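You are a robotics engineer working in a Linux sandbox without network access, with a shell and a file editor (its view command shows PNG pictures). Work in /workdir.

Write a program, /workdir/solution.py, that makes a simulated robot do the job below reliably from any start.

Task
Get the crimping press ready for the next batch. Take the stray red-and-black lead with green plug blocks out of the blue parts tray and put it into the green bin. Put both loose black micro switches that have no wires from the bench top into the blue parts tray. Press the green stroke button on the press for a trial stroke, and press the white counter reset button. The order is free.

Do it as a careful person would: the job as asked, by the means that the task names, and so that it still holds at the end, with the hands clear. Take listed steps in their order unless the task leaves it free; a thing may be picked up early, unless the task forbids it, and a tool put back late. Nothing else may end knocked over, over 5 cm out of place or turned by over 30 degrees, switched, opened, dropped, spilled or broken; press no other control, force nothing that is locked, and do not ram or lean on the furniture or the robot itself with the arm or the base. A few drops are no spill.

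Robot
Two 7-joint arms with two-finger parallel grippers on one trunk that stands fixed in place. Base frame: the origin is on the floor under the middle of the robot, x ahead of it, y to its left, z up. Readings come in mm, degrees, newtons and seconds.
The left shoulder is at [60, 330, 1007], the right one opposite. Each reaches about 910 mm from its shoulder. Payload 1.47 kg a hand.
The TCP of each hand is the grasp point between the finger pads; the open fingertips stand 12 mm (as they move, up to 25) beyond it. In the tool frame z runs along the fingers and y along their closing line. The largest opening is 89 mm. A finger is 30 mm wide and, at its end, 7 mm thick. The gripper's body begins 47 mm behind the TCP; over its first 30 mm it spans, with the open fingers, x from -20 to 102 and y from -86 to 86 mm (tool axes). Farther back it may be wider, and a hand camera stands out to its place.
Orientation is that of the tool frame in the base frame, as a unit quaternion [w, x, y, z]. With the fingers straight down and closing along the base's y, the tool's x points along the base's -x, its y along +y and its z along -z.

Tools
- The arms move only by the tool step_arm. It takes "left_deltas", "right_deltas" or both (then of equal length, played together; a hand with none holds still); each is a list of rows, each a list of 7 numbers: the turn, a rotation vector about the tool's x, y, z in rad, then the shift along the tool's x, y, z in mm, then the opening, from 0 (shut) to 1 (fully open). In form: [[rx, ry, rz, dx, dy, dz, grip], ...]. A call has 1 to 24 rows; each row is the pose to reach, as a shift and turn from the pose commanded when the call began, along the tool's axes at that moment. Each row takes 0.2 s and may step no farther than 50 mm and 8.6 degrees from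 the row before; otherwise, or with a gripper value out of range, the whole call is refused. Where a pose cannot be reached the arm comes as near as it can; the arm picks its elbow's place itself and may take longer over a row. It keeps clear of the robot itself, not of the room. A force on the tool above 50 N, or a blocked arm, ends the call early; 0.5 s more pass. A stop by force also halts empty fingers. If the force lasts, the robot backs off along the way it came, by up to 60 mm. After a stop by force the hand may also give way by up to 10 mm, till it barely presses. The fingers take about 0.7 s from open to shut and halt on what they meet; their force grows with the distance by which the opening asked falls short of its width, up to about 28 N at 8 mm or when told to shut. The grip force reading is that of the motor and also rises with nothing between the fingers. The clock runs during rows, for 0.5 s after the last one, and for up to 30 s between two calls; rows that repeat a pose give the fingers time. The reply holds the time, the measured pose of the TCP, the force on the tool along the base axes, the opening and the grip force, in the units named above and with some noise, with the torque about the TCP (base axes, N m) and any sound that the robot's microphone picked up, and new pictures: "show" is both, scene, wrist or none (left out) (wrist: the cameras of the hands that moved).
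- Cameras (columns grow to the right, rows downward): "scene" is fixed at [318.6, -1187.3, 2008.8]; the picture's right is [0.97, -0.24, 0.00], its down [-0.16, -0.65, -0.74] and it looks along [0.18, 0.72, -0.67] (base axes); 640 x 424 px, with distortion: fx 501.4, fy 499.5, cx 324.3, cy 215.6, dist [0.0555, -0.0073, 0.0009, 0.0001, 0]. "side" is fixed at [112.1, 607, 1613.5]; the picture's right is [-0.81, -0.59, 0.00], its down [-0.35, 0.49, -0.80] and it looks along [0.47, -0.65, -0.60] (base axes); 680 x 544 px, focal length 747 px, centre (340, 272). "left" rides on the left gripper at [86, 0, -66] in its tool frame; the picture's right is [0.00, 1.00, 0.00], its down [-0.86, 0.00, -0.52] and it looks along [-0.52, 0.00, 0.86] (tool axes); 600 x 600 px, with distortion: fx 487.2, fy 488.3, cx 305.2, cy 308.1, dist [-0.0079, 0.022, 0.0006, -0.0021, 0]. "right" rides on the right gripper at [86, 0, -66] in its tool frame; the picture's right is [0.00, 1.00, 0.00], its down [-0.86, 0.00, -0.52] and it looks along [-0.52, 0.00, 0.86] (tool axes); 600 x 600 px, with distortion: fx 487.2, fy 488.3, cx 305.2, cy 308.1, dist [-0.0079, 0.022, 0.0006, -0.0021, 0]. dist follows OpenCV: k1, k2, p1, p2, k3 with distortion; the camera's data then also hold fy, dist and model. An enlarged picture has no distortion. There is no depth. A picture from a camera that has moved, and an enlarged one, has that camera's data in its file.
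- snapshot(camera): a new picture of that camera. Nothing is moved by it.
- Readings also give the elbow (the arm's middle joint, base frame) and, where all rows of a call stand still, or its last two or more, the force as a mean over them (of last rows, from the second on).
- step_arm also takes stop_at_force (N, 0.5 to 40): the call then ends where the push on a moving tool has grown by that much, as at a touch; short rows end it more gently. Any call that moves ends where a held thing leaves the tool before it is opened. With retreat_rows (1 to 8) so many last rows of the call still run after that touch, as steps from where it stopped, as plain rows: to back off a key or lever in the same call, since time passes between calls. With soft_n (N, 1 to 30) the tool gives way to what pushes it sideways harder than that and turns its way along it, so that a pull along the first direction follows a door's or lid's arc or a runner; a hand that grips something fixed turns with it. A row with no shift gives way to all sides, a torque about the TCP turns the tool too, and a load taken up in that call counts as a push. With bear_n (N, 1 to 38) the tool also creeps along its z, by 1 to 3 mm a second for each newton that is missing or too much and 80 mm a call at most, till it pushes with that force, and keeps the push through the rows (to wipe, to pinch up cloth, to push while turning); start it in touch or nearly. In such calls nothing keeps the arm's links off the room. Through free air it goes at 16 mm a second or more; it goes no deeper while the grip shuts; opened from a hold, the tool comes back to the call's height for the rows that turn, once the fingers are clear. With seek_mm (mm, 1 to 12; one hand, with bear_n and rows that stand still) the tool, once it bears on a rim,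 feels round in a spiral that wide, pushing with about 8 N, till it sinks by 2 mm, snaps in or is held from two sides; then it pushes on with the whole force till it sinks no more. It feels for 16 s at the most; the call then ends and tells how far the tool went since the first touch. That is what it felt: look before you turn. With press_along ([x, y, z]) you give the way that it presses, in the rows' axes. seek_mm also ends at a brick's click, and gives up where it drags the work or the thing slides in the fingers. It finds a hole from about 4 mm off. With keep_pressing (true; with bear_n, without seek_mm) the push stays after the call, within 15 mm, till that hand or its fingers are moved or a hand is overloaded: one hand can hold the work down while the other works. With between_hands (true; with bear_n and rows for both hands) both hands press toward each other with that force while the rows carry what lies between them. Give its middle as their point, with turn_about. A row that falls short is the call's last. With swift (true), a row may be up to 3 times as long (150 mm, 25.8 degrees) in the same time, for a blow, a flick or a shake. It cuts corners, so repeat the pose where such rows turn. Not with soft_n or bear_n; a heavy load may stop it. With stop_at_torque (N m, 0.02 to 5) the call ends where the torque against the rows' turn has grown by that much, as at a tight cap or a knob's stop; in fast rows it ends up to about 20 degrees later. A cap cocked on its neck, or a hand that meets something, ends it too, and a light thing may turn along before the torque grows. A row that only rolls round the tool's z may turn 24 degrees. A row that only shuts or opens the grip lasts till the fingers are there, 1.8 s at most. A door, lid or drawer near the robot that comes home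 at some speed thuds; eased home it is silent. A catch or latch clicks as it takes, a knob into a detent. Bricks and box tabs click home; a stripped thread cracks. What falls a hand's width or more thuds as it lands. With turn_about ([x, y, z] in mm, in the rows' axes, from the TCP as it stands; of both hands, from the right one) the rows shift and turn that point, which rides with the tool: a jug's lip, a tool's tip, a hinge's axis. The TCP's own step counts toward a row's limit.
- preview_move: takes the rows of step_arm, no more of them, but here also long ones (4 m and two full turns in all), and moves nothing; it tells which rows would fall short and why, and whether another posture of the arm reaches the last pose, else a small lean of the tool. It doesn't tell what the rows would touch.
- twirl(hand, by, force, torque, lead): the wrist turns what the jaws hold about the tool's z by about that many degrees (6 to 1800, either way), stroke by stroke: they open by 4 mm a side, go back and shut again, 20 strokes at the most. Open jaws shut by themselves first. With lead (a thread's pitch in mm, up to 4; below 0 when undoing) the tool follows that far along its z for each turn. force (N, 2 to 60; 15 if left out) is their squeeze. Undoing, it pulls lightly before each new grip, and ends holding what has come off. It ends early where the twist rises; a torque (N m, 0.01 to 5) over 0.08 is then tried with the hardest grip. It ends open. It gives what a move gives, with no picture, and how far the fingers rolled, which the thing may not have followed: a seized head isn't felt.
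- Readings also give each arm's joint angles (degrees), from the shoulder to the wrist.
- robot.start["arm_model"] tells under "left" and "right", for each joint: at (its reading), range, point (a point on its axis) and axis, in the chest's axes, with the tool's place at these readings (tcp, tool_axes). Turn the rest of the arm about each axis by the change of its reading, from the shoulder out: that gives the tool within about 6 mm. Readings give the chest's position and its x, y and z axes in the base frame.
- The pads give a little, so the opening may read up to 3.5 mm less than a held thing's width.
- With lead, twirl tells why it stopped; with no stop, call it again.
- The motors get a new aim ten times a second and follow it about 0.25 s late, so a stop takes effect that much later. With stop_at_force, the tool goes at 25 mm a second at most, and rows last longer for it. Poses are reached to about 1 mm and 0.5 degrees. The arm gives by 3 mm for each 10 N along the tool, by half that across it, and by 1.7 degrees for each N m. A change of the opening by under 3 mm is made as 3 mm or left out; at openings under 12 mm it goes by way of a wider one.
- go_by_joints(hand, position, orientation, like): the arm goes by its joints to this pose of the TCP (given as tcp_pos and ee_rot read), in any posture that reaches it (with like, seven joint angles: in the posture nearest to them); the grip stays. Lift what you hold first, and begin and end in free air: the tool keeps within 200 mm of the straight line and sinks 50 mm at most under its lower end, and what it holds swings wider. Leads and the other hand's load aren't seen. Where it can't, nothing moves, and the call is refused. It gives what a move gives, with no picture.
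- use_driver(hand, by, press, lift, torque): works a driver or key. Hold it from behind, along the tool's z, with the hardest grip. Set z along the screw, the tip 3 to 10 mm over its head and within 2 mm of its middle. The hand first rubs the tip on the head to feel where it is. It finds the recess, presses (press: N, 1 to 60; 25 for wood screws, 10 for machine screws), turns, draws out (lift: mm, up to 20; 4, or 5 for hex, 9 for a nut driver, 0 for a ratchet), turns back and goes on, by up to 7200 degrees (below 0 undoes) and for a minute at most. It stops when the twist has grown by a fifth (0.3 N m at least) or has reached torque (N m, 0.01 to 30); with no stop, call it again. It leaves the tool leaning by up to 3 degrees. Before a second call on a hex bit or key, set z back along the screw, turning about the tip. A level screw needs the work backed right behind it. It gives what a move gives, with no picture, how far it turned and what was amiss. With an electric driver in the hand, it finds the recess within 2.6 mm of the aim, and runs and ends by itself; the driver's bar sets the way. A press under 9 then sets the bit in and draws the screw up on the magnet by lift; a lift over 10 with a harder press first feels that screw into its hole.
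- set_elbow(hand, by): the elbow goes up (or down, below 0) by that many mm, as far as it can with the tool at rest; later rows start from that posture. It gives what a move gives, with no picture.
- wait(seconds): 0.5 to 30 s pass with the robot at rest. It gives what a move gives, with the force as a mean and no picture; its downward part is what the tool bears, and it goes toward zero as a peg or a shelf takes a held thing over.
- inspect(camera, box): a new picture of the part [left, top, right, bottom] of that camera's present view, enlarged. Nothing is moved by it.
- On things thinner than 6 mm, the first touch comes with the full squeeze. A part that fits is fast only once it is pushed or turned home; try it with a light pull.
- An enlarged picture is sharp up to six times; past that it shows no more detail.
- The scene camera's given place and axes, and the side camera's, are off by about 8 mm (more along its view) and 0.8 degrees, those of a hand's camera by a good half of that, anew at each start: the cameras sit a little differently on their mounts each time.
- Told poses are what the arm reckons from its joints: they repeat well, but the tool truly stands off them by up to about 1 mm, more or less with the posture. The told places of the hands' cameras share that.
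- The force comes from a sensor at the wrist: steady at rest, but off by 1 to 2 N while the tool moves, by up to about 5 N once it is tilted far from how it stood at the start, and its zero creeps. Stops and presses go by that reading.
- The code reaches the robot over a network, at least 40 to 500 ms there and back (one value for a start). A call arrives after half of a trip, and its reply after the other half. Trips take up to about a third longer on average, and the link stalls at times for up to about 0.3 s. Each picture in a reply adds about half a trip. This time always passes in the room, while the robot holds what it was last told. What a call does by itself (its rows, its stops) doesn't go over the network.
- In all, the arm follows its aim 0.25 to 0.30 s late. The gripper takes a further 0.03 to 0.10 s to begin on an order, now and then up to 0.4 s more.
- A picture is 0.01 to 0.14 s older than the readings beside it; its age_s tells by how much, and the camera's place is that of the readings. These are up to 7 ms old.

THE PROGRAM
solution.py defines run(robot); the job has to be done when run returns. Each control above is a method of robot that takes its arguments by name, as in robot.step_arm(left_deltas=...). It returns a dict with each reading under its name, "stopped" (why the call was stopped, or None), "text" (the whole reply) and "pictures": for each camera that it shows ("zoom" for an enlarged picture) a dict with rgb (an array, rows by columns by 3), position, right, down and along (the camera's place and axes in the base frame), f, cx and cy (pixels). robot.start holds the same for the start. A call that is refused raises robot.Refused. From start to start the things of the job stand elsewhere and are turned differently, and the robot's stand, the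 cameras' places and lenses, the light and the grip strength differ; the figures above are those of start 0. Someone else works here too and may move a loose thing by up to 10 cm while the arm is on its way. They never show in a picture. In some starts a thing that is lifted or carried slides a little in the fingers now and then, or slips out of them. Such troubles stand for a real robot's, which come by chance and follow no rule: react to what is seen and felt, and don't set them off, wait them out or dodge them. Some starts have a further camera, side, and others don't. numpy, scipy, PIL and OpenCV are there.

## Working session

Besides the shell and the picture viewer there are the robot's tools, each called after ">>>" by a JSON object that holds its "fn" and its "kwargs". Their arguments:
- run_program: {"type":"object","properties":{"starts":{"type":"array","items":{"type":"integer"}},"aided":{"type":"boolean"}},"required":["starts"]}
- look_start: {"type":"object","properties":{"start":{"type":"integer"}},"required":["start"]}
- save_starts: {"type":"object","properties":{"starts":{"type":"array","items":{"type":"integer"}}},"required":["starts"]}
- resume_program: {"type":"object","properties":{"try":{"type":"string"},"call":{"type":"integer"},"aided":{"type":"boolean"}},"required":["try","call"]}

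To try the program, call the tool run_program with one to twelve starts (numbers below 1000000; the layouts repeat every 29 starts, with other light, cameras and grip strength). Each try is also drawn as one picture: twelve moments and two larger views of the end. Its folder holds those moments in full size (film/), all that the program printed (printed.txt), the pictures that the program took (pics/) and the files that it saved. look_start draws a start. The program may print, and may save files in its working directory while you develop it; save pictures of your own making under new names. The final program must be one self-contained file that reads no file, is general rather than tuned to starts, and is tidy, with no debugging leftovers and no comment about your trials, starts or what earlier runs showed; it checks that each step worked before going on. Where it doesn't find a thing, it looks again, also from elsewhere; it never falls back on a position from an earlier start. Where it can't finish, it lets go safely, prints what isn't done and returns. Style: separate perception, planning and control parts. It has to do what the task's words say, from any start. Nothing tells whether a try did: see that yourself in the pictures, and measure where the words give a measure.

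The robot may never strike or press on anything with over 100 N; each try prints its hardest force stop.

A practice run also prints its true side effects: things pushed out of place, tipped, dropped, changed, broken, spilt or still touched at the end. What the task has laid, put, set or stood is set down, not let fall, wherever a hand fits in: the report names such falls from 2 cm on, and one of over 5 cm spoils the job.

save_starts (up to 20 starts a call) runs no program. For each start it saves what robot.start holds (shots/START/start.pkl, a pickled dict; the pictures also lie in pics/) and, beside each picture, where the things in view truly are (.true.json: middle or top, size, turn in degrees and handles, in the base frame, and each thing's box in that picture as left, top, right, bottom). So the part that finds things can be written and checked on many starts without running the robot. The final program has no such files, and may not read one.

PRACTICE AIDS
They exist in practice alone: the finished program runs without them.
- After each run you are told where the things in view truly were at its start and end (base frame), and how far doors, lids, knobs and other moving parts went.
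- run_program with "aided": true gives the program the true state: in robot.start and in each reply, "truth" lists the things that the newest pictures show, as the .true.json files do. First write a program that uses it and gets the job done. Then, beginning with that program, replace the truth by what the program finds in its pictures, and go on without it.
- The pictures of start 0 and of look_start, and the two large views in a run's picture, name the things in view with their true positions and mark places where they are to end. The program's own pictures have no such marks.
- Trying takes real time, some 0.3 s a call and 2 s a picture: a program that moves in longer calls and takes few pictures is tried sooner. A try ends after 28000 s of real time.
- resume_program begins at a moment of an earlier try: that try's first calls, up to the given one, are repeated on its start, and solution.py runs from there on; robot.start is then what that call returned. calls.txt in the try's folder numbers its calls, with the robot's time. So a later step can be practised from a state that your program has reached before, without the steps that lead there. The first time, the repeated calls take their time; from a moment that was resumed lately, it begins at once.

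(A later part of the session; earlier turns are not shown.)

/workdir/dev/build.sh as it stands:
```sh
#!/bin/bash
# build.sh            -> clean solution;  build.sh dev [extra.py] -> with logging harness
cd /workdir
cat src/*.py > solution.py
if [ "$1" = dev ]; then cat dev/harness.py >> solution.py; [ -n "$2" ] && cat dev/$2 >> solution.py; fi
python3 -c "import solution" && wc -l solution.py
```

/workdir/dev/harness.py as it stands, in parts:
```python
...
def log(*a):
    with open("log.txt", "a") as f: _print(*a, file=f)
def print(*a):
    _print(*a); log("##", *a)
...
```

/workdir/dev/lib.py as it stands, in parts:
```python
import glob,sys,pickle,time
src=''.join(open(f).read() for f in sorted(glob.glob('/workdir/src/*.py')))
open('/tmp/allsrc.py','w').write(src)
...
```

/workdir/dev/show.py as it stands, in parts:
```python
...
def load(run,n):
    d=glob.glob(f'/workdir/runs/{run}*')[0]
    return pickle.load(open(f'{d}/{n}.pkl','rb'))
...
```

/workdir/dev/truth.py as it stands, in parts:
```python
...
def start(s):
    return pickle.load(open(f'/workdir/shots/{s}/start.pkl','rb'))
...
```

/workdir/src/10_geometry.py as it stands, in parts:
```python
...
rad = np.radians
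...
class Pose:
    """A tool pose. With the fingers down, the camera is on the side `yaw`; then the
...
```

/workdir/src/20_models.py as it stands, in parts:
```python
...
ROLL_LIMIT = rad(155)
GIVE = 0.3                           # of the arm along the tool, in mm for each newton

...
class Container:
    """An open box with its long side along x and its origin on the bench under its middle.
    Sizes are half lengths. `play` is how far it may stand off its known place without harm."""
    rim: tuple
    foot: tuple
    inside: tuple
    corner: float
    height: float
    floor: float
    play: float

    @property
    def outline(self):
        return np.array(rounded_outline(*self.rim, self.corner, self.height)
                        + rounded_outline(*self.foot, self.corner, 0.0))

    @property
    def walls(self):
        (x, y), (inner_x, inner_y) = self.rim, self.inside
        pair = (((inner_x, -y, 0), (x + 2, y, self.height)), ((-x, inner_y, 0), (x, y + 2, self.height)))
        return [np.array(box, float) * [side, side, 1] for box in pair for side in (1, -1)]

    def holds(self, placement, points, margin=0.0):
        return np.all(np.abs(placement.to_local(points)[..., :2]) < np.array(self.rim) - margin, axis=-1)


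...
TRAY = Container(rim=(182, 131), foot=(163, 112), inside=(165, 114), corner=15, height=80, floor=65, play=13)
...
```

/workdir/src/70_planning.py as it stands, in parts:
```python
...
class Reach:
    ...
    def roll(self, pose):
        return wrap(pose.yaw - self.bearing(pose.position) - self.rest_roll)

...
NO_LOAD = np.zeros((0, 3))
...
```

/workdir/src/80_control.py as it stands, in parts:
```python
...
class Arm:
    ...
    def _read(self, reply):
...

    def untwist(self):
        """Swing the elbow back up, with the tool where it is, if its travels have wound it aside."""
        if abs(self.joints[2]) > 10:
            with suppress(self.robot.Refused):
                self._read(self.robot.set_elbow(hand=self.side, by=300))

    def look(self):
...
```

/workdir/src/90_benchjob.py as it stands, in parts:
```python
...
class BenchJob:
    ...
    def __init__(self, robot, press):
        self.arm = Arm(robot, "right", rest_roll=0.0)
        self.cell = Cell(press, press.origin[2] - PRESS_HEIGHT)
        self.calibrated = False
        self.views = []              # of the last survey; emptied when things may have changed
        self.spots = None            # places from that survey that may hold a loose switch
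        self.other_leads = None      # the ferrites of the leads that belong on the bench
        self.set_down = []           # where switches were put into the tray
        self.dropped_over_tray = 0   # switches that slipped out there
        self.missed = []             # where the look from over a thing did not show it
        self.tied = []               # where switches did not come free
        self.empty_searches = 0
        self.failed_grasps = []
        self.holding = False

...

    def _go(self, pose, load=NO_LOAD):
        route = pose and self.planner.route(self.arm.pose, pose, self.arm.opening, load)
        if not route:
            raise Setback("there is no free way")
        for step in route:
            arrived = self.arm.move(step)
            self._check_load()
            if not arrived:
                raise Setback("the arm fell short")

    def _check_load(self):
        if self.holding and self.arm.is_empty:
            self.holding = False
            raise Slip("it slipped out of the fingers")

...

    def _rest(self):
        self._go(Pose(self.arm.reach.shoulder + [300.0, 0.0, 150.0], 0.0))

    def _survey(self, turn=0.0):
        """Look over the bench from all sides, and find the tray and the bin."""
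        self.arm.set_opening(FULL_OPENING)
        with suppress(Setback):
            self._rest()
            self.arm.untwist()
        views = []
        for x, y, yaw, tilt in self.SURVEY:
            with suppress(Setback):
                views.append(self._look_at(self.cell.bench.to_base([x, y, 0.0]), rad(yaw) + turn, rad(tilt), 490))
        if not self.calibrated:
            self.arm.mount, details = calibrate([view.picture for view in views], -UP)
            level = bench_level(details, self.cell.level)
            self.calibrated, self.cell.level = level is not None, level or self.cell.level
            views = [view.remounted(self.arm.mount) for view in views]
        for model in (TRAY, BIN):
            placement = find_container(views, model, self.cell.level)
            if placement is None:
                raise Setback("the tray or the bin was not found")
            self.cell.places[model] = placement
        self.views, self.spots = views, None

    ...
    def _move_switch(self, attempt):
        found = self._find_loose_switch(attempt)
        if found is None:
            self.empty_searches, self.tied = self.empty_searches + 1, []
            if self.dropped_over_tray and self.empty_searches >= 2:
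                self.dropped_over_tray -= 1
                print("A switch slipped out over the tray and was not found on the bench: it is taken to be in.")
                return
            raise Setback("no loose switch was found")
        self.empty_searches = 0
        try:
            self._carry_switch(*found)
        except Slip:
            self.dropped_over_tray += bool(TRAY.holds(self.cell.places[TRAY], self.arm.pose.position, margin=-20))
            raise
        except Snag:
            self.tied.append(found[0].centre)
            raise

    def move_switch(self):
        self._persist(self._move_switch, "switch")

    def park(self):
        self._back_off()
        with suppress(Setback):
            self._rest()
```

```bash
cd /workdir && awk '/^  r |untwist|^  look|##/' runs/012_start132/log.txt | head -135 | cut -c1-92 | grep -v "^  look"; cat dev/t_joints.py; cd dev; python3 t_joints.py 012
```

```text
  r t70 n3 [ 319.5   -9.3 1238.3] y-180 l0 m0.0 [  47   -3    4   75    0  108 -129] F [ 0.2
  r t75 n22 [ 353.8 -281.  1168.8] y28 l0 m0.7 [ 11 -30  -1 112  -1  99 -17] F [-0.2 -0.3  0
  r t77 n4 [ 360.4 -329.4 1157.2] y0 l0 m0.8 [  3 -31  -2 114  -1  97   1] F [ 0.   0.  -0.2
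> untwist [  3. -31.  -2. 114.  -1.  97.   1.] [  3. -31.  -2. 114.  -1.  97.   1.] [ 360.4 
  r t82 n20 [ 443.5  144.5 1073.8] y130 l9 m2.1 [ 35  29  20  62  -1  88 -78] F [-0.1 -0.3  
  r t86 n7 [ 540.9   47.6 1118.5] y90 l6 m1.9 [ 30  30  11  52  -1  94 -51] F [ 0.2 -0.1  0.
  r t91 n17 [ 634.8   -5.  1132.6] y-5 l21 m0.6 [33 22 -4 68  1 69 34] F [ 0.  -0.1 -0.7] w8
  r t96 n17 [ 571.2  -39.3 1112.2] y-100 l6 m0.4 [ 46  25 -21  62   3  92 127] F [ 0.  -0.2 
  r t100 n9 [ 512.6 -420.1 1122.1] y-100 l7 m2.1 [ 28  -3 -34  94  -8  89  94] F [-0.2 -0.1 
  r t105 n15 [ 659.5 -292.3 1126.9] y-10 l9 m2.1 [ 24  22 -28  67   8  85   9] F [-0.1 -0.2 
  r t111 n21 [ 470.5 -196.3 1122.9] y120 l7 m1.1 [  29   -7  -13   99    5   90 -105] F [ 0.
  r t134 n8 [ 620.7   90.3 1076.1] y154 l21 m1.8 [  35   37   -6   53   18   76 -125] F [ 0.
  r t137 n3 [ 620.3   89.9 1074.5] y154 l21 m1.7 [  35   37   -6   54   18   75 -125] F [ 0.
  r t140 n11 [709.9 116.7 906.1] y100 l27 m1.4 [ 43  53 -16  60  19  43 -74] F [ 0.1  0.  -1
  r t143 n3 [727.8 124.5 867.4] y99 l27 m1.2 [ 41  62 -15  50  19  43 -73] F [ 0.2  0.3 -0.9
  r t144 n1 [726.7 125.7 868.8] y99 l27 m1.0 [ 42  62 -15  50  19  43 -73] F [ 0.  -0.1 -1. 
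  r t145 n1 [727.5 124.7 867.5] y100 l27 m0.8 [ 41  62 -15  50  19  43 -73] F [ 0.   0.2 -0.
  r t150 n24 [735.4 131.6 848.7] y100 l27 m6.6 [ 40  68 -14  42  18  45 -72] F [ 0.1 -0.2 -0
  r t152 n3 [734.8 130.6 848.5] y99 l27 m1.2 [ 40  67 -15  43  18  44 -72] F [ 0.2 -0.1 -0.9
  r t153 n3 [734.8 130.7 848.5] y99 l27 m0.1 [ 40  67 -15  43  18  44 -72] F [ 0.3 -0.2 -1. 
  r t156 n10 [736.  132.2 847.1] y99 l27 m4.1 [ 40  68 -15  41  18  45 -71] F [0.2 0.  0. ] 
  r t157 n3 [735.4 131.6 847.4] y99 l27 m0.7 [ 40  68 -15  42  18  45 -72] F [ 0.1  0.  -0.8
  r t159 n4 [735.5 131.6 847.7] y99 l27 m0.3 [ 40  68 -15  42  18  45 -72] F [ 0.4  0.2 -0.4
  r t161 n8 [730.5 127.8 859.6] y99 l27 m0.6 [ 41  64 -15  47  18  44 -72] F [ 0.2  0.  -1. 
  r t163 n4 [711.9 113.8 904.9] y99 l27 m0.7 [ 43  53 -15  60  18  42 -73] F [ 0.   0.1 -1.5
  r t169 n3 [ 711.4  114.  1006. ] y100 l27 m1.1 [ 40  51 -15  46  15  57 -71] F [-0.4  0.2 
  r t174 n22 [ 585.5 -203.9 1005.5] y-29 l7 m1.6 [ 61  12 -50 102   5  64  39] F [-0.2  0.1 
  r t177 n11 [ 524.1 -364.4 1004.3] y-94 l12 m0.9 [ 60  -3 -58 113 -15  70 101] F [-0.1  0.3
  r t179 n1 [ 525.  -363.6  964.8] y-94 l12 m0.9 [ 59   0 -58 118 -13  64 101] F [-0.3  0.2 
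  r t181 n1 [ 525.  -363.8  964.8] y-94 l12 m0.7 [ 59   0 -58 118 -13  64 101] F [-0.2  0.  
  r t186 n24 [ 525.1 -364.8  846.1] y-93 l12 m0.9 [ 55  17 -56 127   3  44  91] F [-0.2  0.1
  r t189 n9 [ 524.9 -363.9  800.8] y-94 l12 m0.6 [ 50  24 -50 128  10  38  88] F [-0.2  0.2 
  r t193 n24 [ 524.5 -364.8  788.5] y-94 l12 m15.4 [ 48  25 -48 129  11  36  87] F [-0.5  0.
  r t194 n3 [ 524.5 -364.7  788.5] y-94 l12 m0.2 [ 48  25 -48 129  11  36  87] F [-0.4  0.1 
  r t196 n3 [ 524.5 -364.8  788.5] y-94 l12 m0.1 [ 48  25 -48 129  11  36  87] F [-0.4  0.  
  r t198 n6 [ 525.  -362.4  797.8] y-94 l12 m0.7 [ 49  24 -50 128  10  37  88] F [-0.3  0.  
  r t200 n9 [ 523.  -364.4  966. ] y-93 l12 m1.8 [ 61  -1 -60 118 -14  64 101] F [-0.4  0.1 
  r t203 n3 [ 523.2 -364.4  965.9] y-93 l12 m0.4 [ 61  -1 -60 118 -14  64 101] F [-0.3  0.1 
  r t207 n18 [ 485.5 -359.7 1091.6] y-4 l31 m0.9 [ 60 -52 -44 134 -52  64  38] F [-0.2  0.  
  r t212 n3 [ 485.5 -359.7 1091.7] y-4 l31 m0.3 [ 60 -52 -44 134 -52  64  38] F [-0.2  0.3 -
  r t218 n22 [ 410.4   50.7 1023.4] y116 l5 m2.4 [154 -27 -94 101 -24  74 -51] F [-0.2 -0.2 
  r t220 n4 [ 395.8  124.3 1007.7] y138 l9 m0.7 [ 175  -40 -102   88  -31   80  -64] F [ 0.1
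  r t230 n22 [ 453.9  -23.7 1008.2] y2 l4 m1.7 [ 153  -10 -108  106  -15   71   47] F [-0.2 
  r t232 n7 [ 471.2  -67.7 1008.9] y-41 l9 m1.4 [ 146    0 -110  111  -10   67   81] F [-0.5
  r t238 n3 [ 471.6  -67.8 1008.9] y-41 l9 m0.4 [ 146    0 -110  111  -10   67   81] F [-0.2
  r t243 n20 [427.9 -32.2 837.8] y84 l0 m0.9 [ 153  -31 -110  124  -38   52  -18] F [-0.4 -0
  r t245 n3 [428.8 -33.5 795.6] y84 l0 m1.0 [ 158  -35 -117  125  -44   47  -14] F [-0.3  0.
  r t246 n1 [428.7 -32.4 795.6] y84 l0 m0.7 [ 158  -35 -116  125  -44   47  -15] F [-0.2 -0.
  r t251 n24 [428.  -32.8 774.1] y84 l0 m6.8 [ 160  -38 -120  125  -48   46  -12] F [-0.5 -0
  r t252 n3 [428.2 -32.8 775. ] y84 l0 m0.2 [ 160  -37 -120  125  -48   46  -12] F [-0.3 -0.
  r t254 n7 [428.2 -32.8 775.1] y84 l0 m0.1 [ 160  -37 -120  125  -48   46  -12] F [-0.4 -0.
  r t257 n8 [428.3 -32.4 789.6] y84 l0 m0.7 [ 158  -36 -117  125  -46   47  -13] F [-0.1 -0.
  r t259 n4 [428.5 -32.8 836.7] y84 l0 m1.1 [ 152  -32 -109  124  -39   52  -17] F [-0.1 -0.
  r t260 n2 [428.6 -32.6 893. ] y84 l0 m0.8 [ 145  -27 -100  121  -32   59  -22] F [-0.4 -0.
  r t263 n7 [699.7  33.  891.3] y84 l15 m10.3 [175 -79 -90  61 -87  82 -28] F [-0.5  0.3 -0.
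  r t264 n1 [701.8  32.2 891.4] y84 l16 m8.7 [175 -79 -90  60 -87  82 -28] F [-0.4 -0.1 -1. 
  r t265 n1 [701.6  32.3 891.3] y84 l16 m8.8 [175 -79 -90  60 -87  82 -28] F [-0.1 -0.3 -0.9
## switch: the arm fell short
  r t269 n24 [702.6  32.4 844. ] y84 l16 m23.2 [174 -82 -92  63 -89  78 -26] F [-0.3 -0.1  0
  r t270 n3 [702.6  32.5 844.1] y84 l16 m0.2 [174 -82 -92  63 -89  78 -26] F [-0.4 -0.3 -0.4
  r t272 n3 [702.6  32.3 844.5] y84 l15 m0.4 [174 -82 -92  63 -89  78 -26] F [ 0.3 -0.5  0.7
  r t274 n2 [696.4  28.2 868. ] y84 l16 m1.0 [173 -80 -91  65 -88  79 -26] F [-0.1 -0.2 -1. 
  r t275 n6 [696.5  28.  939. ] y84 l16 m29.2 [176 -74 -89  58 -84  85 -29] F [-0.2  0.  -0.
  r t276 n2 [696.1  27.2 944.9] y84 l16 m23.3 [175 -74 -88  59 -84  85 -28] F [-0.1 -0.1 -0.
  r t277 n2 [696.2  27.2 947.7] y84 l16 m20.5 [175 -74 -88  59 -84  85 -29] F [-0.2 -0.2 -0.
  r t280 n3 [696.3  27.1 947.5] y84 l16 m0.2 [175 -74 -88  59 -84  85 -29] F [-0.3 -0.2 -0.9
  r t284 n15 [ 358.3 -328.6 1157.7] y0 l0 m2.4 [ 94 -62 -38 110 -39 120  52] F [-0.2  0.  -0
> untwist [ 94. -62. -38. 110. -39. 120.  52.] [ 34. -35. -20. 114. -12.  99.  15.] [ 358.8 
  r t291 n22 [ 396.1   86.2 1132.6] y142 l8 m2.3 [ 61  17 -18  68  13  98 -97] F [ 0.1  0.3 
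  r t292 n2 [ 401.4  124.1 1128.4] y155 l9 m0.6 [  58   26  -15   56   15  102 -108] F [-0.3
  r t295 n7 [ 487.4   35.6 1123.4] y115 l6 m1.1 [ 54  20 -23  67  14  93 -81] F [-0.5  0.1 -
  r t300 n17 [ 625.4   48.2 1143.1] y20 l22 m1.3 [ 56  31 -38  59  21  74   5] F [-0.2 -0.2 
  r t306 n22 [ 422.5   27.6 1070.7] y162 l18 m1.2 [  69   -9  -24  115   -1   55 -117] F [-0
  r t308 n2 [ 405.3   24.5 1064. ] y175 l18 m0.6 [  75  -12  -28  118   -3   55 -127] F [ 0.
  r t314 n22 [ 492.1 -220.  1097. ] y37 l6 m0.8 [ 46 -13 -28 109  -5  76 -19] F [-0.5  0.3 -
  r t318 n18 [ 563.9 -420.  1125.8] y-75 l7 m1.2 [ 26   6 -36  86  -3  86  66] F [-0.6  0.1 
  r t322 n14 [ 525.3 -279.2 1143.7] y-5 l29 m1.4 [ 41 -26 -26 121 -22  56  27] F [ 0.   0.4 
  r t328 n22 [ 504.7 -278.2 1143. ] y113 l10 m1.1 [  65    2  -64   86   10   99 -112] F [ 0
  r t331 n7 [ 496.9 -277.3 1141.8] y145 l19 m1.1 [  50   16  -62   76   23  114 -152] F [-0.
  r t336 n3 [ 497.  -277.3 1141.8] y145 l19 m0.3 [  50   16  -62   76   23  114 -152] F [ 0.
  r t342 n22 [ 486.8  -48.4 1046. ] y12 l1 m1.4 [ 97  19 -74  95  17  80   9] F [-0.1  0.  -
  r t345 n9 [ 484.3   44.2 1008.7] y-43 l9 m1.2 [ 99  39 -76  87  30  80  65] F [-0.2 -0.5 -
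  r t351 n7 [ 483.5 -214.2 1014.9] y-74 l21 m0.9 [ 113   43 -107  116   21   74   72] F [-0.
  r t359 n22 [ 478.8 -161.1 1009.9] y56 l2 m0.8 [ 140   11 -123  116   12   69  -43] F [-0.3
  r t361 n7 [ 476.2 -143.1 1008.3] y97 l9 m0.7 [ 146    9 -128  116   17   69  -86] F [-0.4 
  r t368 n3 [ 476.3 -143.6 1008.3] y97 l9 m0.7 [ 146    9 -129  117   17   68  -86] F [-0.3 
  r t370 n9 [ 493.7 -179.6  837.4] y66 l24 m0.4 [ 160  -33 -127  108  -39   78  -14] F [0.  
  r t372 n3 [ 488.2 -190.3  798.7] y66 l24 m0.6 [ 159  -36 -128  112  -43   74  -12] F [-0.1
  r t378 n24 [ 484.4 -199.1  777.6] y66 l24 m5.0 [ 159  -38 -129  114  -46   71  -11] F [-0.
  r t379 n3 [ 484.6 -198.8  778.4] y66 l24 m0.1 [ 159  -37 -129  114  -45   71  -11] F [-0.1
  r t382 n8 [ 485.  -198.6  778.3] y66 l24 m0.5 [ 159  -38 -129  114  -46   71  -11] F [-0.1
  r t384 n8 [ 487.5 -193.   791. ] y66 l24 m0.5 [ 159  -37 -128  113  -44   73  -11] F [-0.2
  r t386 n4 [ 494.9 -173.9  837.7] y66 l24 m0.9 [ 160  -35 -124  107  -41   80  -13] F [-0.1
  r t387 n2 [ 494.9 -174.6  892. ] y66 l24 m0.7 [ 158  -30 -121  105  -36   85  -17] F [-0.1
  r t390 n7 [697.4  29.6 891.1] y66 l15 m12.9 [175 -78 -90  61 -87  83 -10] F [-0.6  0.2 -0.
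  r t391 n1 [698.5  29.8 891.4] y66 l15 m11.9 [176 -78 -91  60 -87  83 -10] F [-0.4 -0.2 -0.
  r t392 n1 [698.8  30.6 891.1] y66 l15 m11.2 [175 -78 -90  61 -87  82 -10] F [-0.2  0.  -0.
## switch: the arm fell short
  r t396 n24 [699.1  30.3 857.2] y66 l15 m38.0 [174 -81 -92  63 -88  79  -8] F [-0.3 -0.2 -0
  r t397 n3 [699.3  30.2 857.6] y66 l15 m0.4 [174 -81 -92  63 -88  79  -8] F [-0.4 -0.1 -0.5
import glob,re,sys,numpy as np
for d in sorted(sum([glob.glob(f'/workdir/runs/{r}*') for r in sys.argv[1:]],[])):
    J=[];M=[]
    for l in open(d+'/log.txt'):
        if l.startswith('  r t'):
            J.append([int(x) for x in re.findall(r'\[([^\]]*)\]',l)[1].split()]); 
            if 'STOP' not in l: M.append(float(re.search(r' m([\d.]+)',l).group(1)))
    J=np.array(J); print(d.split('/')[-1],J.min(0),J.max(0),max(M))
012_start119 [  14  -74 -143   40  -68   38 -137] [176  65  -9 131  36 124 108] 2.7
012_start121 [  -2  -32  -46   24  -19   29 -140] [ 54  70  31 136  33 124 127] 2.5
012_start122 [   6  -42  -68   44  -35   17 -138] [ 74  50   2 160  38 112  98] 2.8
012_start125 [  15  -53  -77   50  -32   14 -141] [ 81  50 -11 154  35 109 106] 3.0
012_start128 [  18  -32 -145   42   -8   42 -141] [144  69 -11 133  68 109 107] 2.4
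012_start129 [  -6  -33  -75   40  -15   36 -140] [ 71  66  -8 121  42 122  97] 2.9
012_start132 [ -20  -82 -150   41  -99   18 -172] [176  68  30 136  50 130 129] 298.9
012_start135 [   3  -32  -52   42  -20   29 -136] [ 53  60   0 140  42 124 105] 2.5
012_start139 [  18  -32 -143   52  -12   38 -139] [143  70 -13 154  69 111 107] 1.8
012_start140 [  -5  -52  -82   40  -38   29 -137] [103  62  20 143  36 119 122] 3.0
012_start141 [  10  -42  -67   42  -32   31 -141] [ 83  60 -12 137  40 109 101] 2.4
```

```bash
cd /workdir && python3 - <<'E'
import pickle,json
s=pickle.load(open('shots/16/start.pkl','rb'))
print(json.dumps(s['arm_model']['right'])[:2500])
print(s['right_joint angles'], s['right_tcp_pos'], s['right_elbow'])
E
grep -h "untwist" runs/012_start132/log.txt runs/011_*/log.txt | cut -c1-150 | head -40
```

```text
{"at": [41.1, -7.4, 5.3, 74.88, 0.74, 112.51, -133.41], "range": [[-175.0, 175.0], [-116.0, 118.0], [-175.0, 175.0], [-3.0, 181.0], [-175.0, 175.0], [-95.0, 178.0], [-175.0, 175.0]], "point": [[60.0, -330.0, 0.0], [60.0, -330.0, 0.0], [31.6, -354.8, 290.6], [67.5, -317.1, 297.3], [263.7, -107.8, 499.9], [263.7, -107.8, 499.9], [315.8, -52.6, 402.9]], "axis": [[0.0, 0.0, 1.0], [-0.6574, 0.7536, 0.0], [-0.097, -0.0846, 0.9917], [-0.7236, 0.6901, -0.0119], [0.6344, 0.6718, 0.3825], [-0.727, 0.6866, 0.0], [-0.0003, -0.0003, -1.0]], "slides": [false, false, false, false, false, false, false], "tcp": [315.8, -52.7, 253.1], "tool_axes": [[-1.0, -0.0008, 0.0003], [-0.0008, 1.0, -0.0003], [-0.0003, -0.0003, -1.0]]}
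[41.1, -7.4, 5.3, 74.9, 0.7, 112.5, -133.4] [315.8, -52.4, 1260.2] [67.0, -317.0, 1304.1]
> untwist [  3. -31.  -2. 114.  -1.  97.   1.] [  3. -31.  -2. 114.  -1.  97.   1.] [ 360.4 -329.4 1157.2] 
> untwist [ 94. -62. -38. 110. -39. 120.  52.] [ 34. -35. -20. 114. -12.  99.  15.] [ 358.8 -327.9 1157.4] 
> untwist [ 97. -65. -37. 110. -41. 122.  55.] [  7. -32.  -4. 115.  -2.  97.   3.] [ 358.6 -329.5 1155.3] 
> untwist [  5. -32.  -3. 114.  -2.  97.   2.] [  5. -32.  -3. 114.  -2.  97.   2.] [ 359.5 -329.1 1156.8] 
> untwist [  6. -32.  -4. 115.  -2.  96.   3.] [  6. -32.  -4. 115.  -2.  96.   3.] [ 359.3 -330.9 1154.9] 
> untwist [ 45. -37. -27. 113. -16. 101.  20.] [ 15. -32. -10. 114.  -5.  98.   6.] [ 359.7 -328.8 1158.2] 
> untwist [ 14. -32.  -9. 114.  -5.  97.   6.] [ 14. -32.  -9. 114.  -5.  97.   6.] [ 359.5 -328.7 1156. ] 
> untwist [ 21. -33. -13. 114.  -7.  98.   9.] [ 21. -33. -13. 114.  -7.  98.   9.] [ 359.3 -328.6 1156.1] 
> untwist [ 24. -33. -16. 114.  -8.  98.  10.] [ 24. -33. -16. 114.  -8.  98.  10.] [ 360.3 -331.7 1156.9] 
> untwist [ 128.   40. -150.  113.   19.  102.  -24.] [ 147.   34. -160.  114.   11.   99.  -14.] [ 360.4 -330.9 1156.9] 
> untwist [ 94. -62. -38. 110. -39. 120.  52.] [ 34. -35. -21. 114. -12.  99.  15.] [ 359.9 -329.4 1156.6] 
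> untwist [ 49. -38. -29. 113. -18. 102.  21.] [ 27. -33. -17. 113.  -9.  98.  11.] [ 361.2 -332.  1157.9] 
> untwist [107. -70. -35. 107. -45. 130.  61.] [ 22. -32. -14. 113.  -8.  98.   9.] [ 361.  -330.6 1158. ] 
> untwist [ 23. -33. -14. 114.  -8.  98.  10.] [ 23. -32. -15. 114.  -8.  98.  10.] [ 360.4 -328.8 1156.9] 
> untwist [  3. -31.  -2. 114.  -1.  97.   1.] [  3. -31.  -2. 114.  -1.  97.   1.] [ 360.4 -330.2 1157. ] 
> untwist [ -1. -31.   1. 114.   0.  97.   0.] [ -1. -31.   1. 114.   0.  97.   0.] [ 360.8 -328.9 1156.9] 
> untwist [-66. -46.  35. 112.  26. 106. -32.] [-34. -34.  21. 114.  12.  99. -15.] [ 360.2 -331.  1156.7] 
> untwist [ -8. -32.   5. 114.   3.  97.  -3.] [ -8. -32.   5. 114.   3.  97.  -3.] [ 360.3 -329.3 1156.8] 
> untwist [ 20. -32. -13. 114.  -7.  98.   9.] [ 20. -32. -13. 114.  -7.  98.   9.] [ 360.4 -330.3 1156.8] 
> untwist [ 65. -45. -35. 112. -25. 106.  31.] [ 28. -33. -18. 114. -10.  98.  11.] [ 360.4 -331.7 1157.3] 
> untwist [ 21. -32. -13. 114.  -7.  98.   8.] [ 21. -32. -13. 114.  -7.  98.   8.] [ 360.5 -330.  1156. ] 
> untwist [ 26. -33. -16. 114.  -9.  98.  11.] [  4. -31.  -2. 114.  -1.  97.   1.] [ 359.9 -329.9 1156.7] 
> untwist [ 20. -32. -13. 114.  -7.  98.   8.] [ 20. -32. -13. 114.  -7.  98.   8.] [ 360.4 -329.9 1156.6] 
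> untwist [ -2. -31.   1. 114.   0.  97.  -0.] [ -2. -31.   1. 114.   0.  97.  -0.] [ 359.7 -329.4 1156.4] 
> untwist [  3. -31.  -2. 114.  -1.  97.   1.] [  3. -31.  -2. 114.  -1.  97.   1.] [ 360.  -329.8 1156.5] 
> untwist [ 22. -33. -14. 114.  -8.  97.  10.] [ 22. -33. -14. 114.  -8.  98.   9.] [ 359.6 -329.8 1157.3] 
> untwist [ -7. -32.   5. 114.   2.  97.  -3.] [ -7. -32.   5. 114.   2.  97.  -3.] [ 359.3 -330.  1156.5] 
> untwist [ 14. -31.  -8. 114.  -5.  98.   6.] [ 14. -31.  -8. 114.  -5.  98.   6.] [ 359.6 -328.4 1158.3] 
> untwist [ 21. -33. -13. 115.  -7.  97.   9.] [ 21. -33. -14. 114.  -7.  98.   9.] [ 359.6 -329.6 1155.3] 
> untwist [ 21. -32. -14. 114.  -7.  98.   9.] [ 21. -32. -14. 114.  -7.  98.   8.] [ 360.4 -329.8 1156.4] 
> untwist [ 24. -33. -15. 114.  -8.  98.  11.] [ 24. -33. -15. 114.  -8.  98.  11.] [ 359.4 -328.1 1157.9] 
```

```bash
cd /workdir && python3 - <<'E'
import pickle,numpy as np,glob,re
from scipy.spatial.transform import Rotation as R
np.set_printoptions(precision=0,suppress=True,linewidth=160)
m=pickle.load(open('shots/16/start.pkl','rb'))['arm_model']['right']
def fk(q):
    T=np.eye(3);t=np.zeros(3);pts=[]
    for k in range(7):
        p=np.array(m['point'][k]);Rk=R.from_rotvec(np.array(m['axis'][k])*np.radians(q[k]-m['at'][k])).as_matrix()
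        pts.append(T@p+t); t=T@(p-Rk@p)+t; T=T@Rk
    return T@np.array(m['tcp'])+t+[0,0,1007], pts[3]+[0,0,1007], pts[4]+[0,0,1007]
q0=np.array([0,-31,0,114,0,97,0.])
print(fk(q0))
for q in ([94,-62,-38,110,-39,120,52],[128,40,-150,113,19,102,-24],[65,-45,-35,112,-25,106,31],[-66,-46,35,112,26,106,-32],[107,-70,-35,107,-45,130,61]):
    P=np.array([fk(q0+s*(np.array(q)-q0))[0] for s in np.linspace(0,1,21)]); print(q,P.min(0),P.max(0))
J=[]
for f in glob.glob('runs/012*/log.txt')+glob.glob('runs/008*/log.txt'):
    for l in open(f):
        if l.startswith('  l t'): J.append([int(x) for x in re.findall(r'\[([^\]]*)\]',l)[1].split()])
J=np.array(J);print('left',J.min(0),J.max(0))
E
python3 - <<'E'
def sub(f, *pairs):
    s = open('/workdir/src/' + f).read()
    for a, b in pairs:
        assert s.count(a) == 1, (f, a, s.count(a))
        s = s.replace(a, b)
    open('/workdir/src/' + f, 'w').write(s)
sub('80_control.py', ('''    def untwist(self):
        """Swing the elbow back up, with the tool where it is, if its travels have wound it aside."""
        if abs(self.joints[2]) > 10:
            with suppress(self.robot.Refused):
                self._read(self.robot.set_elbow(hand=self.side, by=300))
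''', '''    @property
    def twist(self):
        """Of the upper arm. It builds up over straight moves, and uses up the shoulder's range."""
        return rad(abs(self.joints[2]))

    def untwist(self):
        """Go by the joints to the rest posture, with the tool ending where it is."""
        orientation = np.roll(Rotation.from_matrix(self.pose.axes).as_quat(), 1)
        with suppress(self.robot.Refused):
            self._read(self.robot.go_by_joints(hand=self.side, position=self.pose.position.tolist(),
                                               orientation=orientation.tolist(), like=REST_POSTURE))
'''))
sub('20_models.py', ('''GIVE = 0.3 ''', '''REST_PLACE = np.array([300.0, 0.0, 150.0])                   # of the tool, from the shoulder
REST_POSTURE = [0.0, -31.0, 0.0, 114.0, 0.0, 97.0, 0.0]      # joint angles in degrees
GIVE = 0.3 '''))
sub('90_benchjob.py',
 ('''    def _go(self, pose, load=NO_LOAD):
        route = pose''', '''    def _travel(self, pose, load=NO_LOAD):
        route = pose'''),
 ('''    def _check_load(self):''', '''    def _rest(self):
        self._travel(Pose(self.arm.reach.shoulder + REST_PLACE, 0.0))
        if self.arm.twist > rad(8):
            self.arm.untwist()

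    def _go(self, pose, load=NO_LOAD):
        """Travel to a pose, by way of the rest posture if the arm is twisted and the hand is empty."""
        if pose and self.arm.twist > rad(35) and not self.holding:
            with suppress(Setback):
                self._rest()
        self._travel(pose, load)

    def _check_load(self):'''),
 ('''    def _rest(self):
        self._go(Pose(self.arm.reach.shoulder + [300.0, 0.0, 150.0], 0.0))

''', ''),
 ('''            self._rest()
            self.arm.untwist()
        views = []''', '''            self._rest()
        views = []'''),
 ('''        self.dropped_over_tray = 0   # switches that slipped out there
''', '''        self.left_over_tray = 0      # switches that left the hand there in a setback
'''),
 ('''            if self.dropped_over_tray and self.empty_searches >= 2:
                self.dropped_over_tray -= 1
                print("A switch slipped out over the tray and was not found on the bench: it is taken to be in.")''',
  '''            if self.left_over_tray and self.empty_searches >= 2:
                self.left_over_tray -= 1
                print("A switch left the hand over the tray and was not found on the bench: it is taken to be in.")'''),
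 ('''        except Slip:
            self.dropped_over_tray += bool(TRAY.holds(self.cell.places[TRAY], self.arm.pose.position, margin=-20))
            raise
        except Snag:
            self.tied.append(found[0].centre)
            raise
''', '''        except Snag:
            self.tied.append(found[0].centre)
            raise
        except Setback as setback:
            place = self.arm.pose.position
            if (self.holding or isinstance(setback, Slip)) and TRAY.holds(self.cell.places[TRAY], place, margin=-20):
                self.left_over_tray += 1
                self.set_down.append(place)
            raise
'''))
E
dev/build.sh dev
```

```text
(array([ 361., -330., 1157.]), array([ -46., -330., 1285.]), array([ 285., -330., 1404.]))
[94, -62, -38, 110, -39, 120, 52] [ 306. -340. 1155.] [ 361. -320. 1203.]
[128, 40, -150, 113, 19, 102, -24] [ 358. -362.  978.] [ 392. -330. 1159.]
[65, -45, -35, 112, -25, 106, 31] [ 340. -333. 1157.] [ 361. -327. 1178.]
[-66, -46, 35, 112, 26, 106, -32] [ 339. -333. 1157.] [ 361. -326. 1181.]
[107, -70, -35, 107, -45, 130, 61] [ 284. -351. 1157.] [ 361. -314. 1220.]
left [   7 -116  -74  125 -159   30 -176] [ 91  -6  27 166 -29 114 -22]
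1811 solution.py
```

```bash
cd /workdir && python3 - <<'E'
import glob,re,numpy as np
for f in sorted(glob.glob('runs/012*/log.txt')):
    L=open(f).read().split('\n'); k=[i for i,l in enumerate(L) if l.startswith('> locate_panel')][0]
    def st(ls):
        ls=[l for l in ls if l.startswith('  l t')]
        J=np.array([[int(x) for x in re.findall(r'\[([^\]]*)\]',l)[1].split()] for l in ls])
        M=[float(re.search(r' m([\d.]+)',l).group(1)) for l in ls if 'STOP' not in l]
        return f'J2 {J[:,1].min()} J4 {J[:,3].max()} J5 {J[:,4].min()} J7 {J[:,6].min()} miss {max(M)}'
    e=[i for i,l in enumerate(L) if l.startswith('> counter_is_zero')][-1]
    print(f.split('/')[1],'| search',st(L[:k]),'| press',st(L[k:e]),'| park',st(L[e:]))
E
grep "^  l t\|^> " runs/012_start125/log.txt | head -48 | cut -c1-150
```

```text
012_start119 | search J2 -101 J4 158 J5 -63 J7 -176 miss 1.0 | press J2 -62 J4 158 J5 -156 J7 -124 miss 3.5 | park J2 -82 J4 151 J5 -50 J7 -156 miss 0.9
012_start121 | search J2 -116 J4 153 J5 -79 J7 -176 miss 40.7 | press J2 -116 J4 160 J5 -152 J7 -132 miss 5.4 | park J2 -90 J4 152 J5 -51 J7 -162 miss 1.6
012_start122 | search J2 -84 J4 158 J5 -50 J7 -171 miss 1.3 | press J2 -51 J4 154 J5 -138 J7 -125 miss 4.0 | park J2 -80 J4 145 J5 -38 J7 -161 miss 1.3
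012_start125 | search J2 -92 J4 155 J5 -58 J7 -171 miss 1.1 | press J2 -56 J4 161 J5 -145 J7 -124 miss 4.1 | park J2 -81 J4 148 J5 -45 J7 -158 miss 1.2
012_start128 | search J2 -90 J4 157 J5 -54 J7 -174 miss 1.8 | press J2 -56 J4 160 J5 -150 J7 -128 miss 4.6 | park J2 -79 J4 150 J5 -38 J7 -162 miss 0.9
012_start129 | search J2 -80 J4 158 J5 -47 J7 -171 miss 1.3 | press J2 -48 J4 140 J5 -149 J7 -124 miss 6.2 | park J2 -80 J4 146 J5 -36 J7 -162 miss 1.6
012_start132 | search J2 -116 J4 155 J5 -78 J7 -176 miss 37.8 | press J2 -116 J4 160 J5 -152 J7 -130 miss 3.2 | park J2 -91 J4 152 J5 -52 J7 -162 miss 1.0
012_start135 | search J2 -88 J4 157 J5 -53 J7 -173 miss 1.2 | press J2 -54 J4 152 J5 -154 J7 -125 miss 4.7 | park J2 -81 J4 149 J5 -41 J7 -161 miss 1.3
012_start139 | search J2 -91 J4 157 J5 -54 J7 -174 miss 1.5 | press J2 -56 J4 160 J5 -148 J7 -128 miss 5.6 | park J2 -80 J4 149 J5 -39 J7 -162 miss 1.3
012_start140 | search J2 -115 J4 155 J5 -73 J7 -176 miss 1.2 | press J2 -96 J4 164 J5 -156 J7 -118 miss 4.1 | park J2 -88 J4 150 J5 -66 J7 -144 miss 1.2
012_start141 | search J2 -90 J4 157 J5 -53 J7 -174 miss 1.4 | press J2 -55 J4 153 J5 -155 J7 -126 miss 4.2 | park J2 -80 J4 150 J5 -41 J7 -161 miss 2.3
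  l t2 n9 [ 340.2  269.9 1181.3] y-180 l59 m0.7 [  53  -81   -8  155  -54   67 -127] F [ 0.6 -1.5 -0.4] w88.9 e [-103  560 1103]  
  l t5 n3 [ 365.6  161.3 1179.5] y172 l59 m0.7 [  52  -49    5  142  -54   68 -120] F [ 1.3 -0.5 -0.6] w88.9 e [ -60  474 1238]  
  l t8 n9 [ 364.5  300.  1179.3] y140 l59 m1.1 [  60  -92  -23  155  -58   65 -171] F [ 0.2 -0.5 -0.4] w88.9 e [ -68  596 1044]  
  l t11 n11 [ 365.3  231.  1240.6] y-170 l44 m1.1 [  52  -55   -7  130  -38   74 -124] F [ 0.4 -0.7 -0.3] w88.9 e [ -66  500 1216]  
> calibrate 2.0s [[2.4 2.2 7.8 0.  0.  0. ]; (1191, 3)]2
> locate_panel 0.2s [ 560.1  196.5 1127.9] 1.9
  l t15 n3 [ 365.3  231.1 1240.5] y-170 l44 m0.3 [  52  -56   -8  130  -38   74 -124] F [ 0.5 -0.6 -0.5] w0.0 e [ -66  501 1216]  
  l t17 n8 [ 451.3  192.2 1132.8] y-178 l90 m0.9 [  36  -47   -3  161 -122   42  -53] F [ 0.9 -1.7 -1.3] w0.0 e [ -84  437 1244]  
  l t18 n1 [ 485.6  194.4 1127.2] y-178 l90 m0.8 [  36  -39   -7  156 -129   43  -48] F [ 0.7 -1.6 -1. ] w0.0 e [ -53  419 1268]  
  l t20 n3 [ 519.2  195.8 1128.6] y-178 l90 m1.0 [  36  -32  -10  151 -134   42  -44] F [ 0.7 -1.6 -0.7] w0.0 e [ -24  402 1283]  
  l t24 n22 [ 531.4  195.4 1128.1] y-178 l90 m9.4 [  36  -29  -11  149 -136   42  -42] F [-0.1 -1.5 -0.8] w0.0 e [ -13  395 1288]  STOP
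  l t25 n3 [ 532.8  195.4 1127.9] y-178 l90 m0.4 [  36  -29  -11  148 -136   42  -42] F [-0.9 -0.7 -0.7] w0.0 e [ -12  394 1289]  
  l t26 n3 [ 533.2  195.4 1127.9] y-178 l90 m0.6 [  36  -29  -11  148 -136   42  -42] F [-1.  -0.5 -0.8] w0.0 e [ -12  394 1289]  
  l t28 n3 [ 534.5  195.2 1128.1] y-178 l90 m0.4 [  36  -28  -11  148 -136   42  -42] F [-1.7 -1.7 -0.7] w0.0 e [ -11  394 1289] click 
  l t29 n3 [ 535.2  195.5 1128.1] y-178 l90 m0.4 [  36  -28  -11  148 -136   42  -42] F [-3.2 -1.4 -0.8] w0.0 e [ -10  393 1289]  
  l t30 n3 [ 535.2  195.5 1128.1] y-178 l90 m1.0 [  36  -28  -11  148 -136   42  -42] F [-4.7 -1.1 -0.5] w0.0 e [ -10  393 1289]  
  l t32 n3 [ 535.3  195.5 1128.1] y-178 l90 m0.9 [  36  -28  -11  148 -136   42  -42] F [-7.5 -0.4 -0.4] w0.0 e [ -10  393 1289]  
  l t33 n4 [ 488.7  194.9 1127.9] y-178 l90 m3.0 [  35  -38   -7  156 -129   42  -47] F [ 1.  -1.4 -0.8] w0.0 e [ -52  415 1269]  
  l t34 n1 [ 451.   192.1 1132.7] y-178 l90 m0.9 [  34  -47   -2  161 -121   41  -53] F [ 0.7 -1.6 -0.7] w0.0 e [ -88  432 1245]  
> counter_changed 0.0s True
  l t36 n2 [ 484.6  244.6 1128.7] y-178 l90 m0.5 [  33  -45  -15  159 -138   37  -48] F [ 0.7 -1.6 -0.3] w0.0 e [ -77  435 1249]  
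  l t37 n3 [ 516.9  245.8 1128.9] y-178 l90 m0.6 [  35  -38  -18  153 -143   38  -43] F [ 0.8 -1.5 -0.8] w0.0 e [ -45  423 1270]  
  l t41 n23 [ 531.1  245.3 1128.5] y-178 l90 m8.1 [  36  -34  -20  151 -144   38  -41] F [ 0.1 -1.1 -0.5] w0.0 e [ -31  417 1277]  STOP
  l t42 n3 [ 531.5  245.3 1128.5] y-178 l90 m0.6 [  36  -34  -20  151 -144   38  -41] F [-0.9 -0.5 -0.7] w0.0 e [ -30  417 1277]  
  l t44 n3 [ 532.1  245.4 1128.6] y-178 l90 m0.4 [  36  -34  -20  151 -144   38  -41] F [-2.5 -0.1 -0.5] w0.0 e [ -29  416 1278]  
  l t45 n3 [ 532.9  245.4 1128.6] y-178 l90 m0.2 [  36  -34  -20  150 -144   38  -41] F [-3.4  0.1 -0.5] w0.0 e [ -29  416 1278]  
  l t46 n3 [ 533.3  245.5 1128.6] y-178 l90 m0.6 [  36  -34  -20  150 -145   38  -41] F [-3.9 -0.9 -0.6] w0.0 e [ -28  416 1278]  
  l t48 n3 [ 534.2  245.3 1128.5] y-178 l90 m0.3 [  36  -34  -20  150 -145   38  -41] F [-5.1 -0.6 -0.8] w0.0 e [ -27  415 1278] click 
  l t49 n3 [ 534.9  245.2 1128.3] y-178 l90 m0.4 [  36  -33  -20  150 -145   38  -41] F [-5.9 -0.4 -0.7] w0.0 e [ -27  415 1279]  
  l t50 n3 [ 535.2  245.2 1128.3] y-178 l90 m0.7 [  36  -33  -20  150 -145   38  -40] F [-7.1 -0.2 -0.6] w0.0 e [ -26  415 1279]  
  l t52 n3 [ 535.2  245.2 1128.3] y-178 l90 m1.0 [  36  -33  -20  150 -145   38  -40] F [-10.2   0.5  -0.3] w0.0 e [ -26  415 1279]  
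  l t53 n4 [ 488.1  245.5 1128.4] y-178 l90 m4.1 [  32  -44  -15  158 -139   36  -46] F [ 1.2 -1.7 -0.9] w0.0 e [ -75  431 1252]  
  l t54 n2 [ 450.4  192.2 1132.8] y-178 l90 m0.9 [  33  -47   -2  161 -121   41  -53] F [ 1.1 -1.5 -0.5] w0.0 e [ -89  430 1245]  
> counter_is_zero 0.0s True
  l t57 n6 [ 350.6  193.1 1182.5] y179 l55 m1.2 [  48  -63    0  148  -45   60 -122] F [ 1.  -0.5 -0.5] w0.0 e [ -98  507 1186]  
  l t58 n6 [ 289.3  439.4 1206.2] y-180 l35 m1.2 [  46  -81  -19  130  -39   96 -158] F [ 0.9 -1.2 -0.6] w0.0 e [-124  544 1100]  
> untwist [ 18. -32. -11. 114.  -6.  97.   8.] [ 18. -32. -11. 114.  -6.  98.   8.] [ 359.3 -329.4 1158.1] 
> calibrate 3.2s [[-2.5 -2.9 -1.8  0.  -0.   0. ]; (316, 3)]2
> bench_level 0.0s 753.6997859925539
> find_container 0.3s [705.4 -42.3 753.7] 101.7
> find_container 0.4s [ 447.1 -436.9  753.7] 180.0
> stray_ferrite 8.9s [670.7 -69.9 825.7]
> look_for_lead [670.7 -72.3 825.7] -71.7 s0.67 n278
> plan_lead_grasp 0.2s [670.7 -72.3 843.5] y108 lean[-0.  0.] o27.0 w16.0
> lead_again 0.2s [673.1 -73.1 825.7] -70.7 s0.68 n112
> plan_lead_grasp 0.2s [673.1 -73.1 843.5] y109 lean[-0.  0.] o27.0 w16.0
> plan_into_bin 2.5s [ 449.3 -437.7  785.5] y348 lean[11.7 -2.5]
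> is_still_there 0.0s True
```

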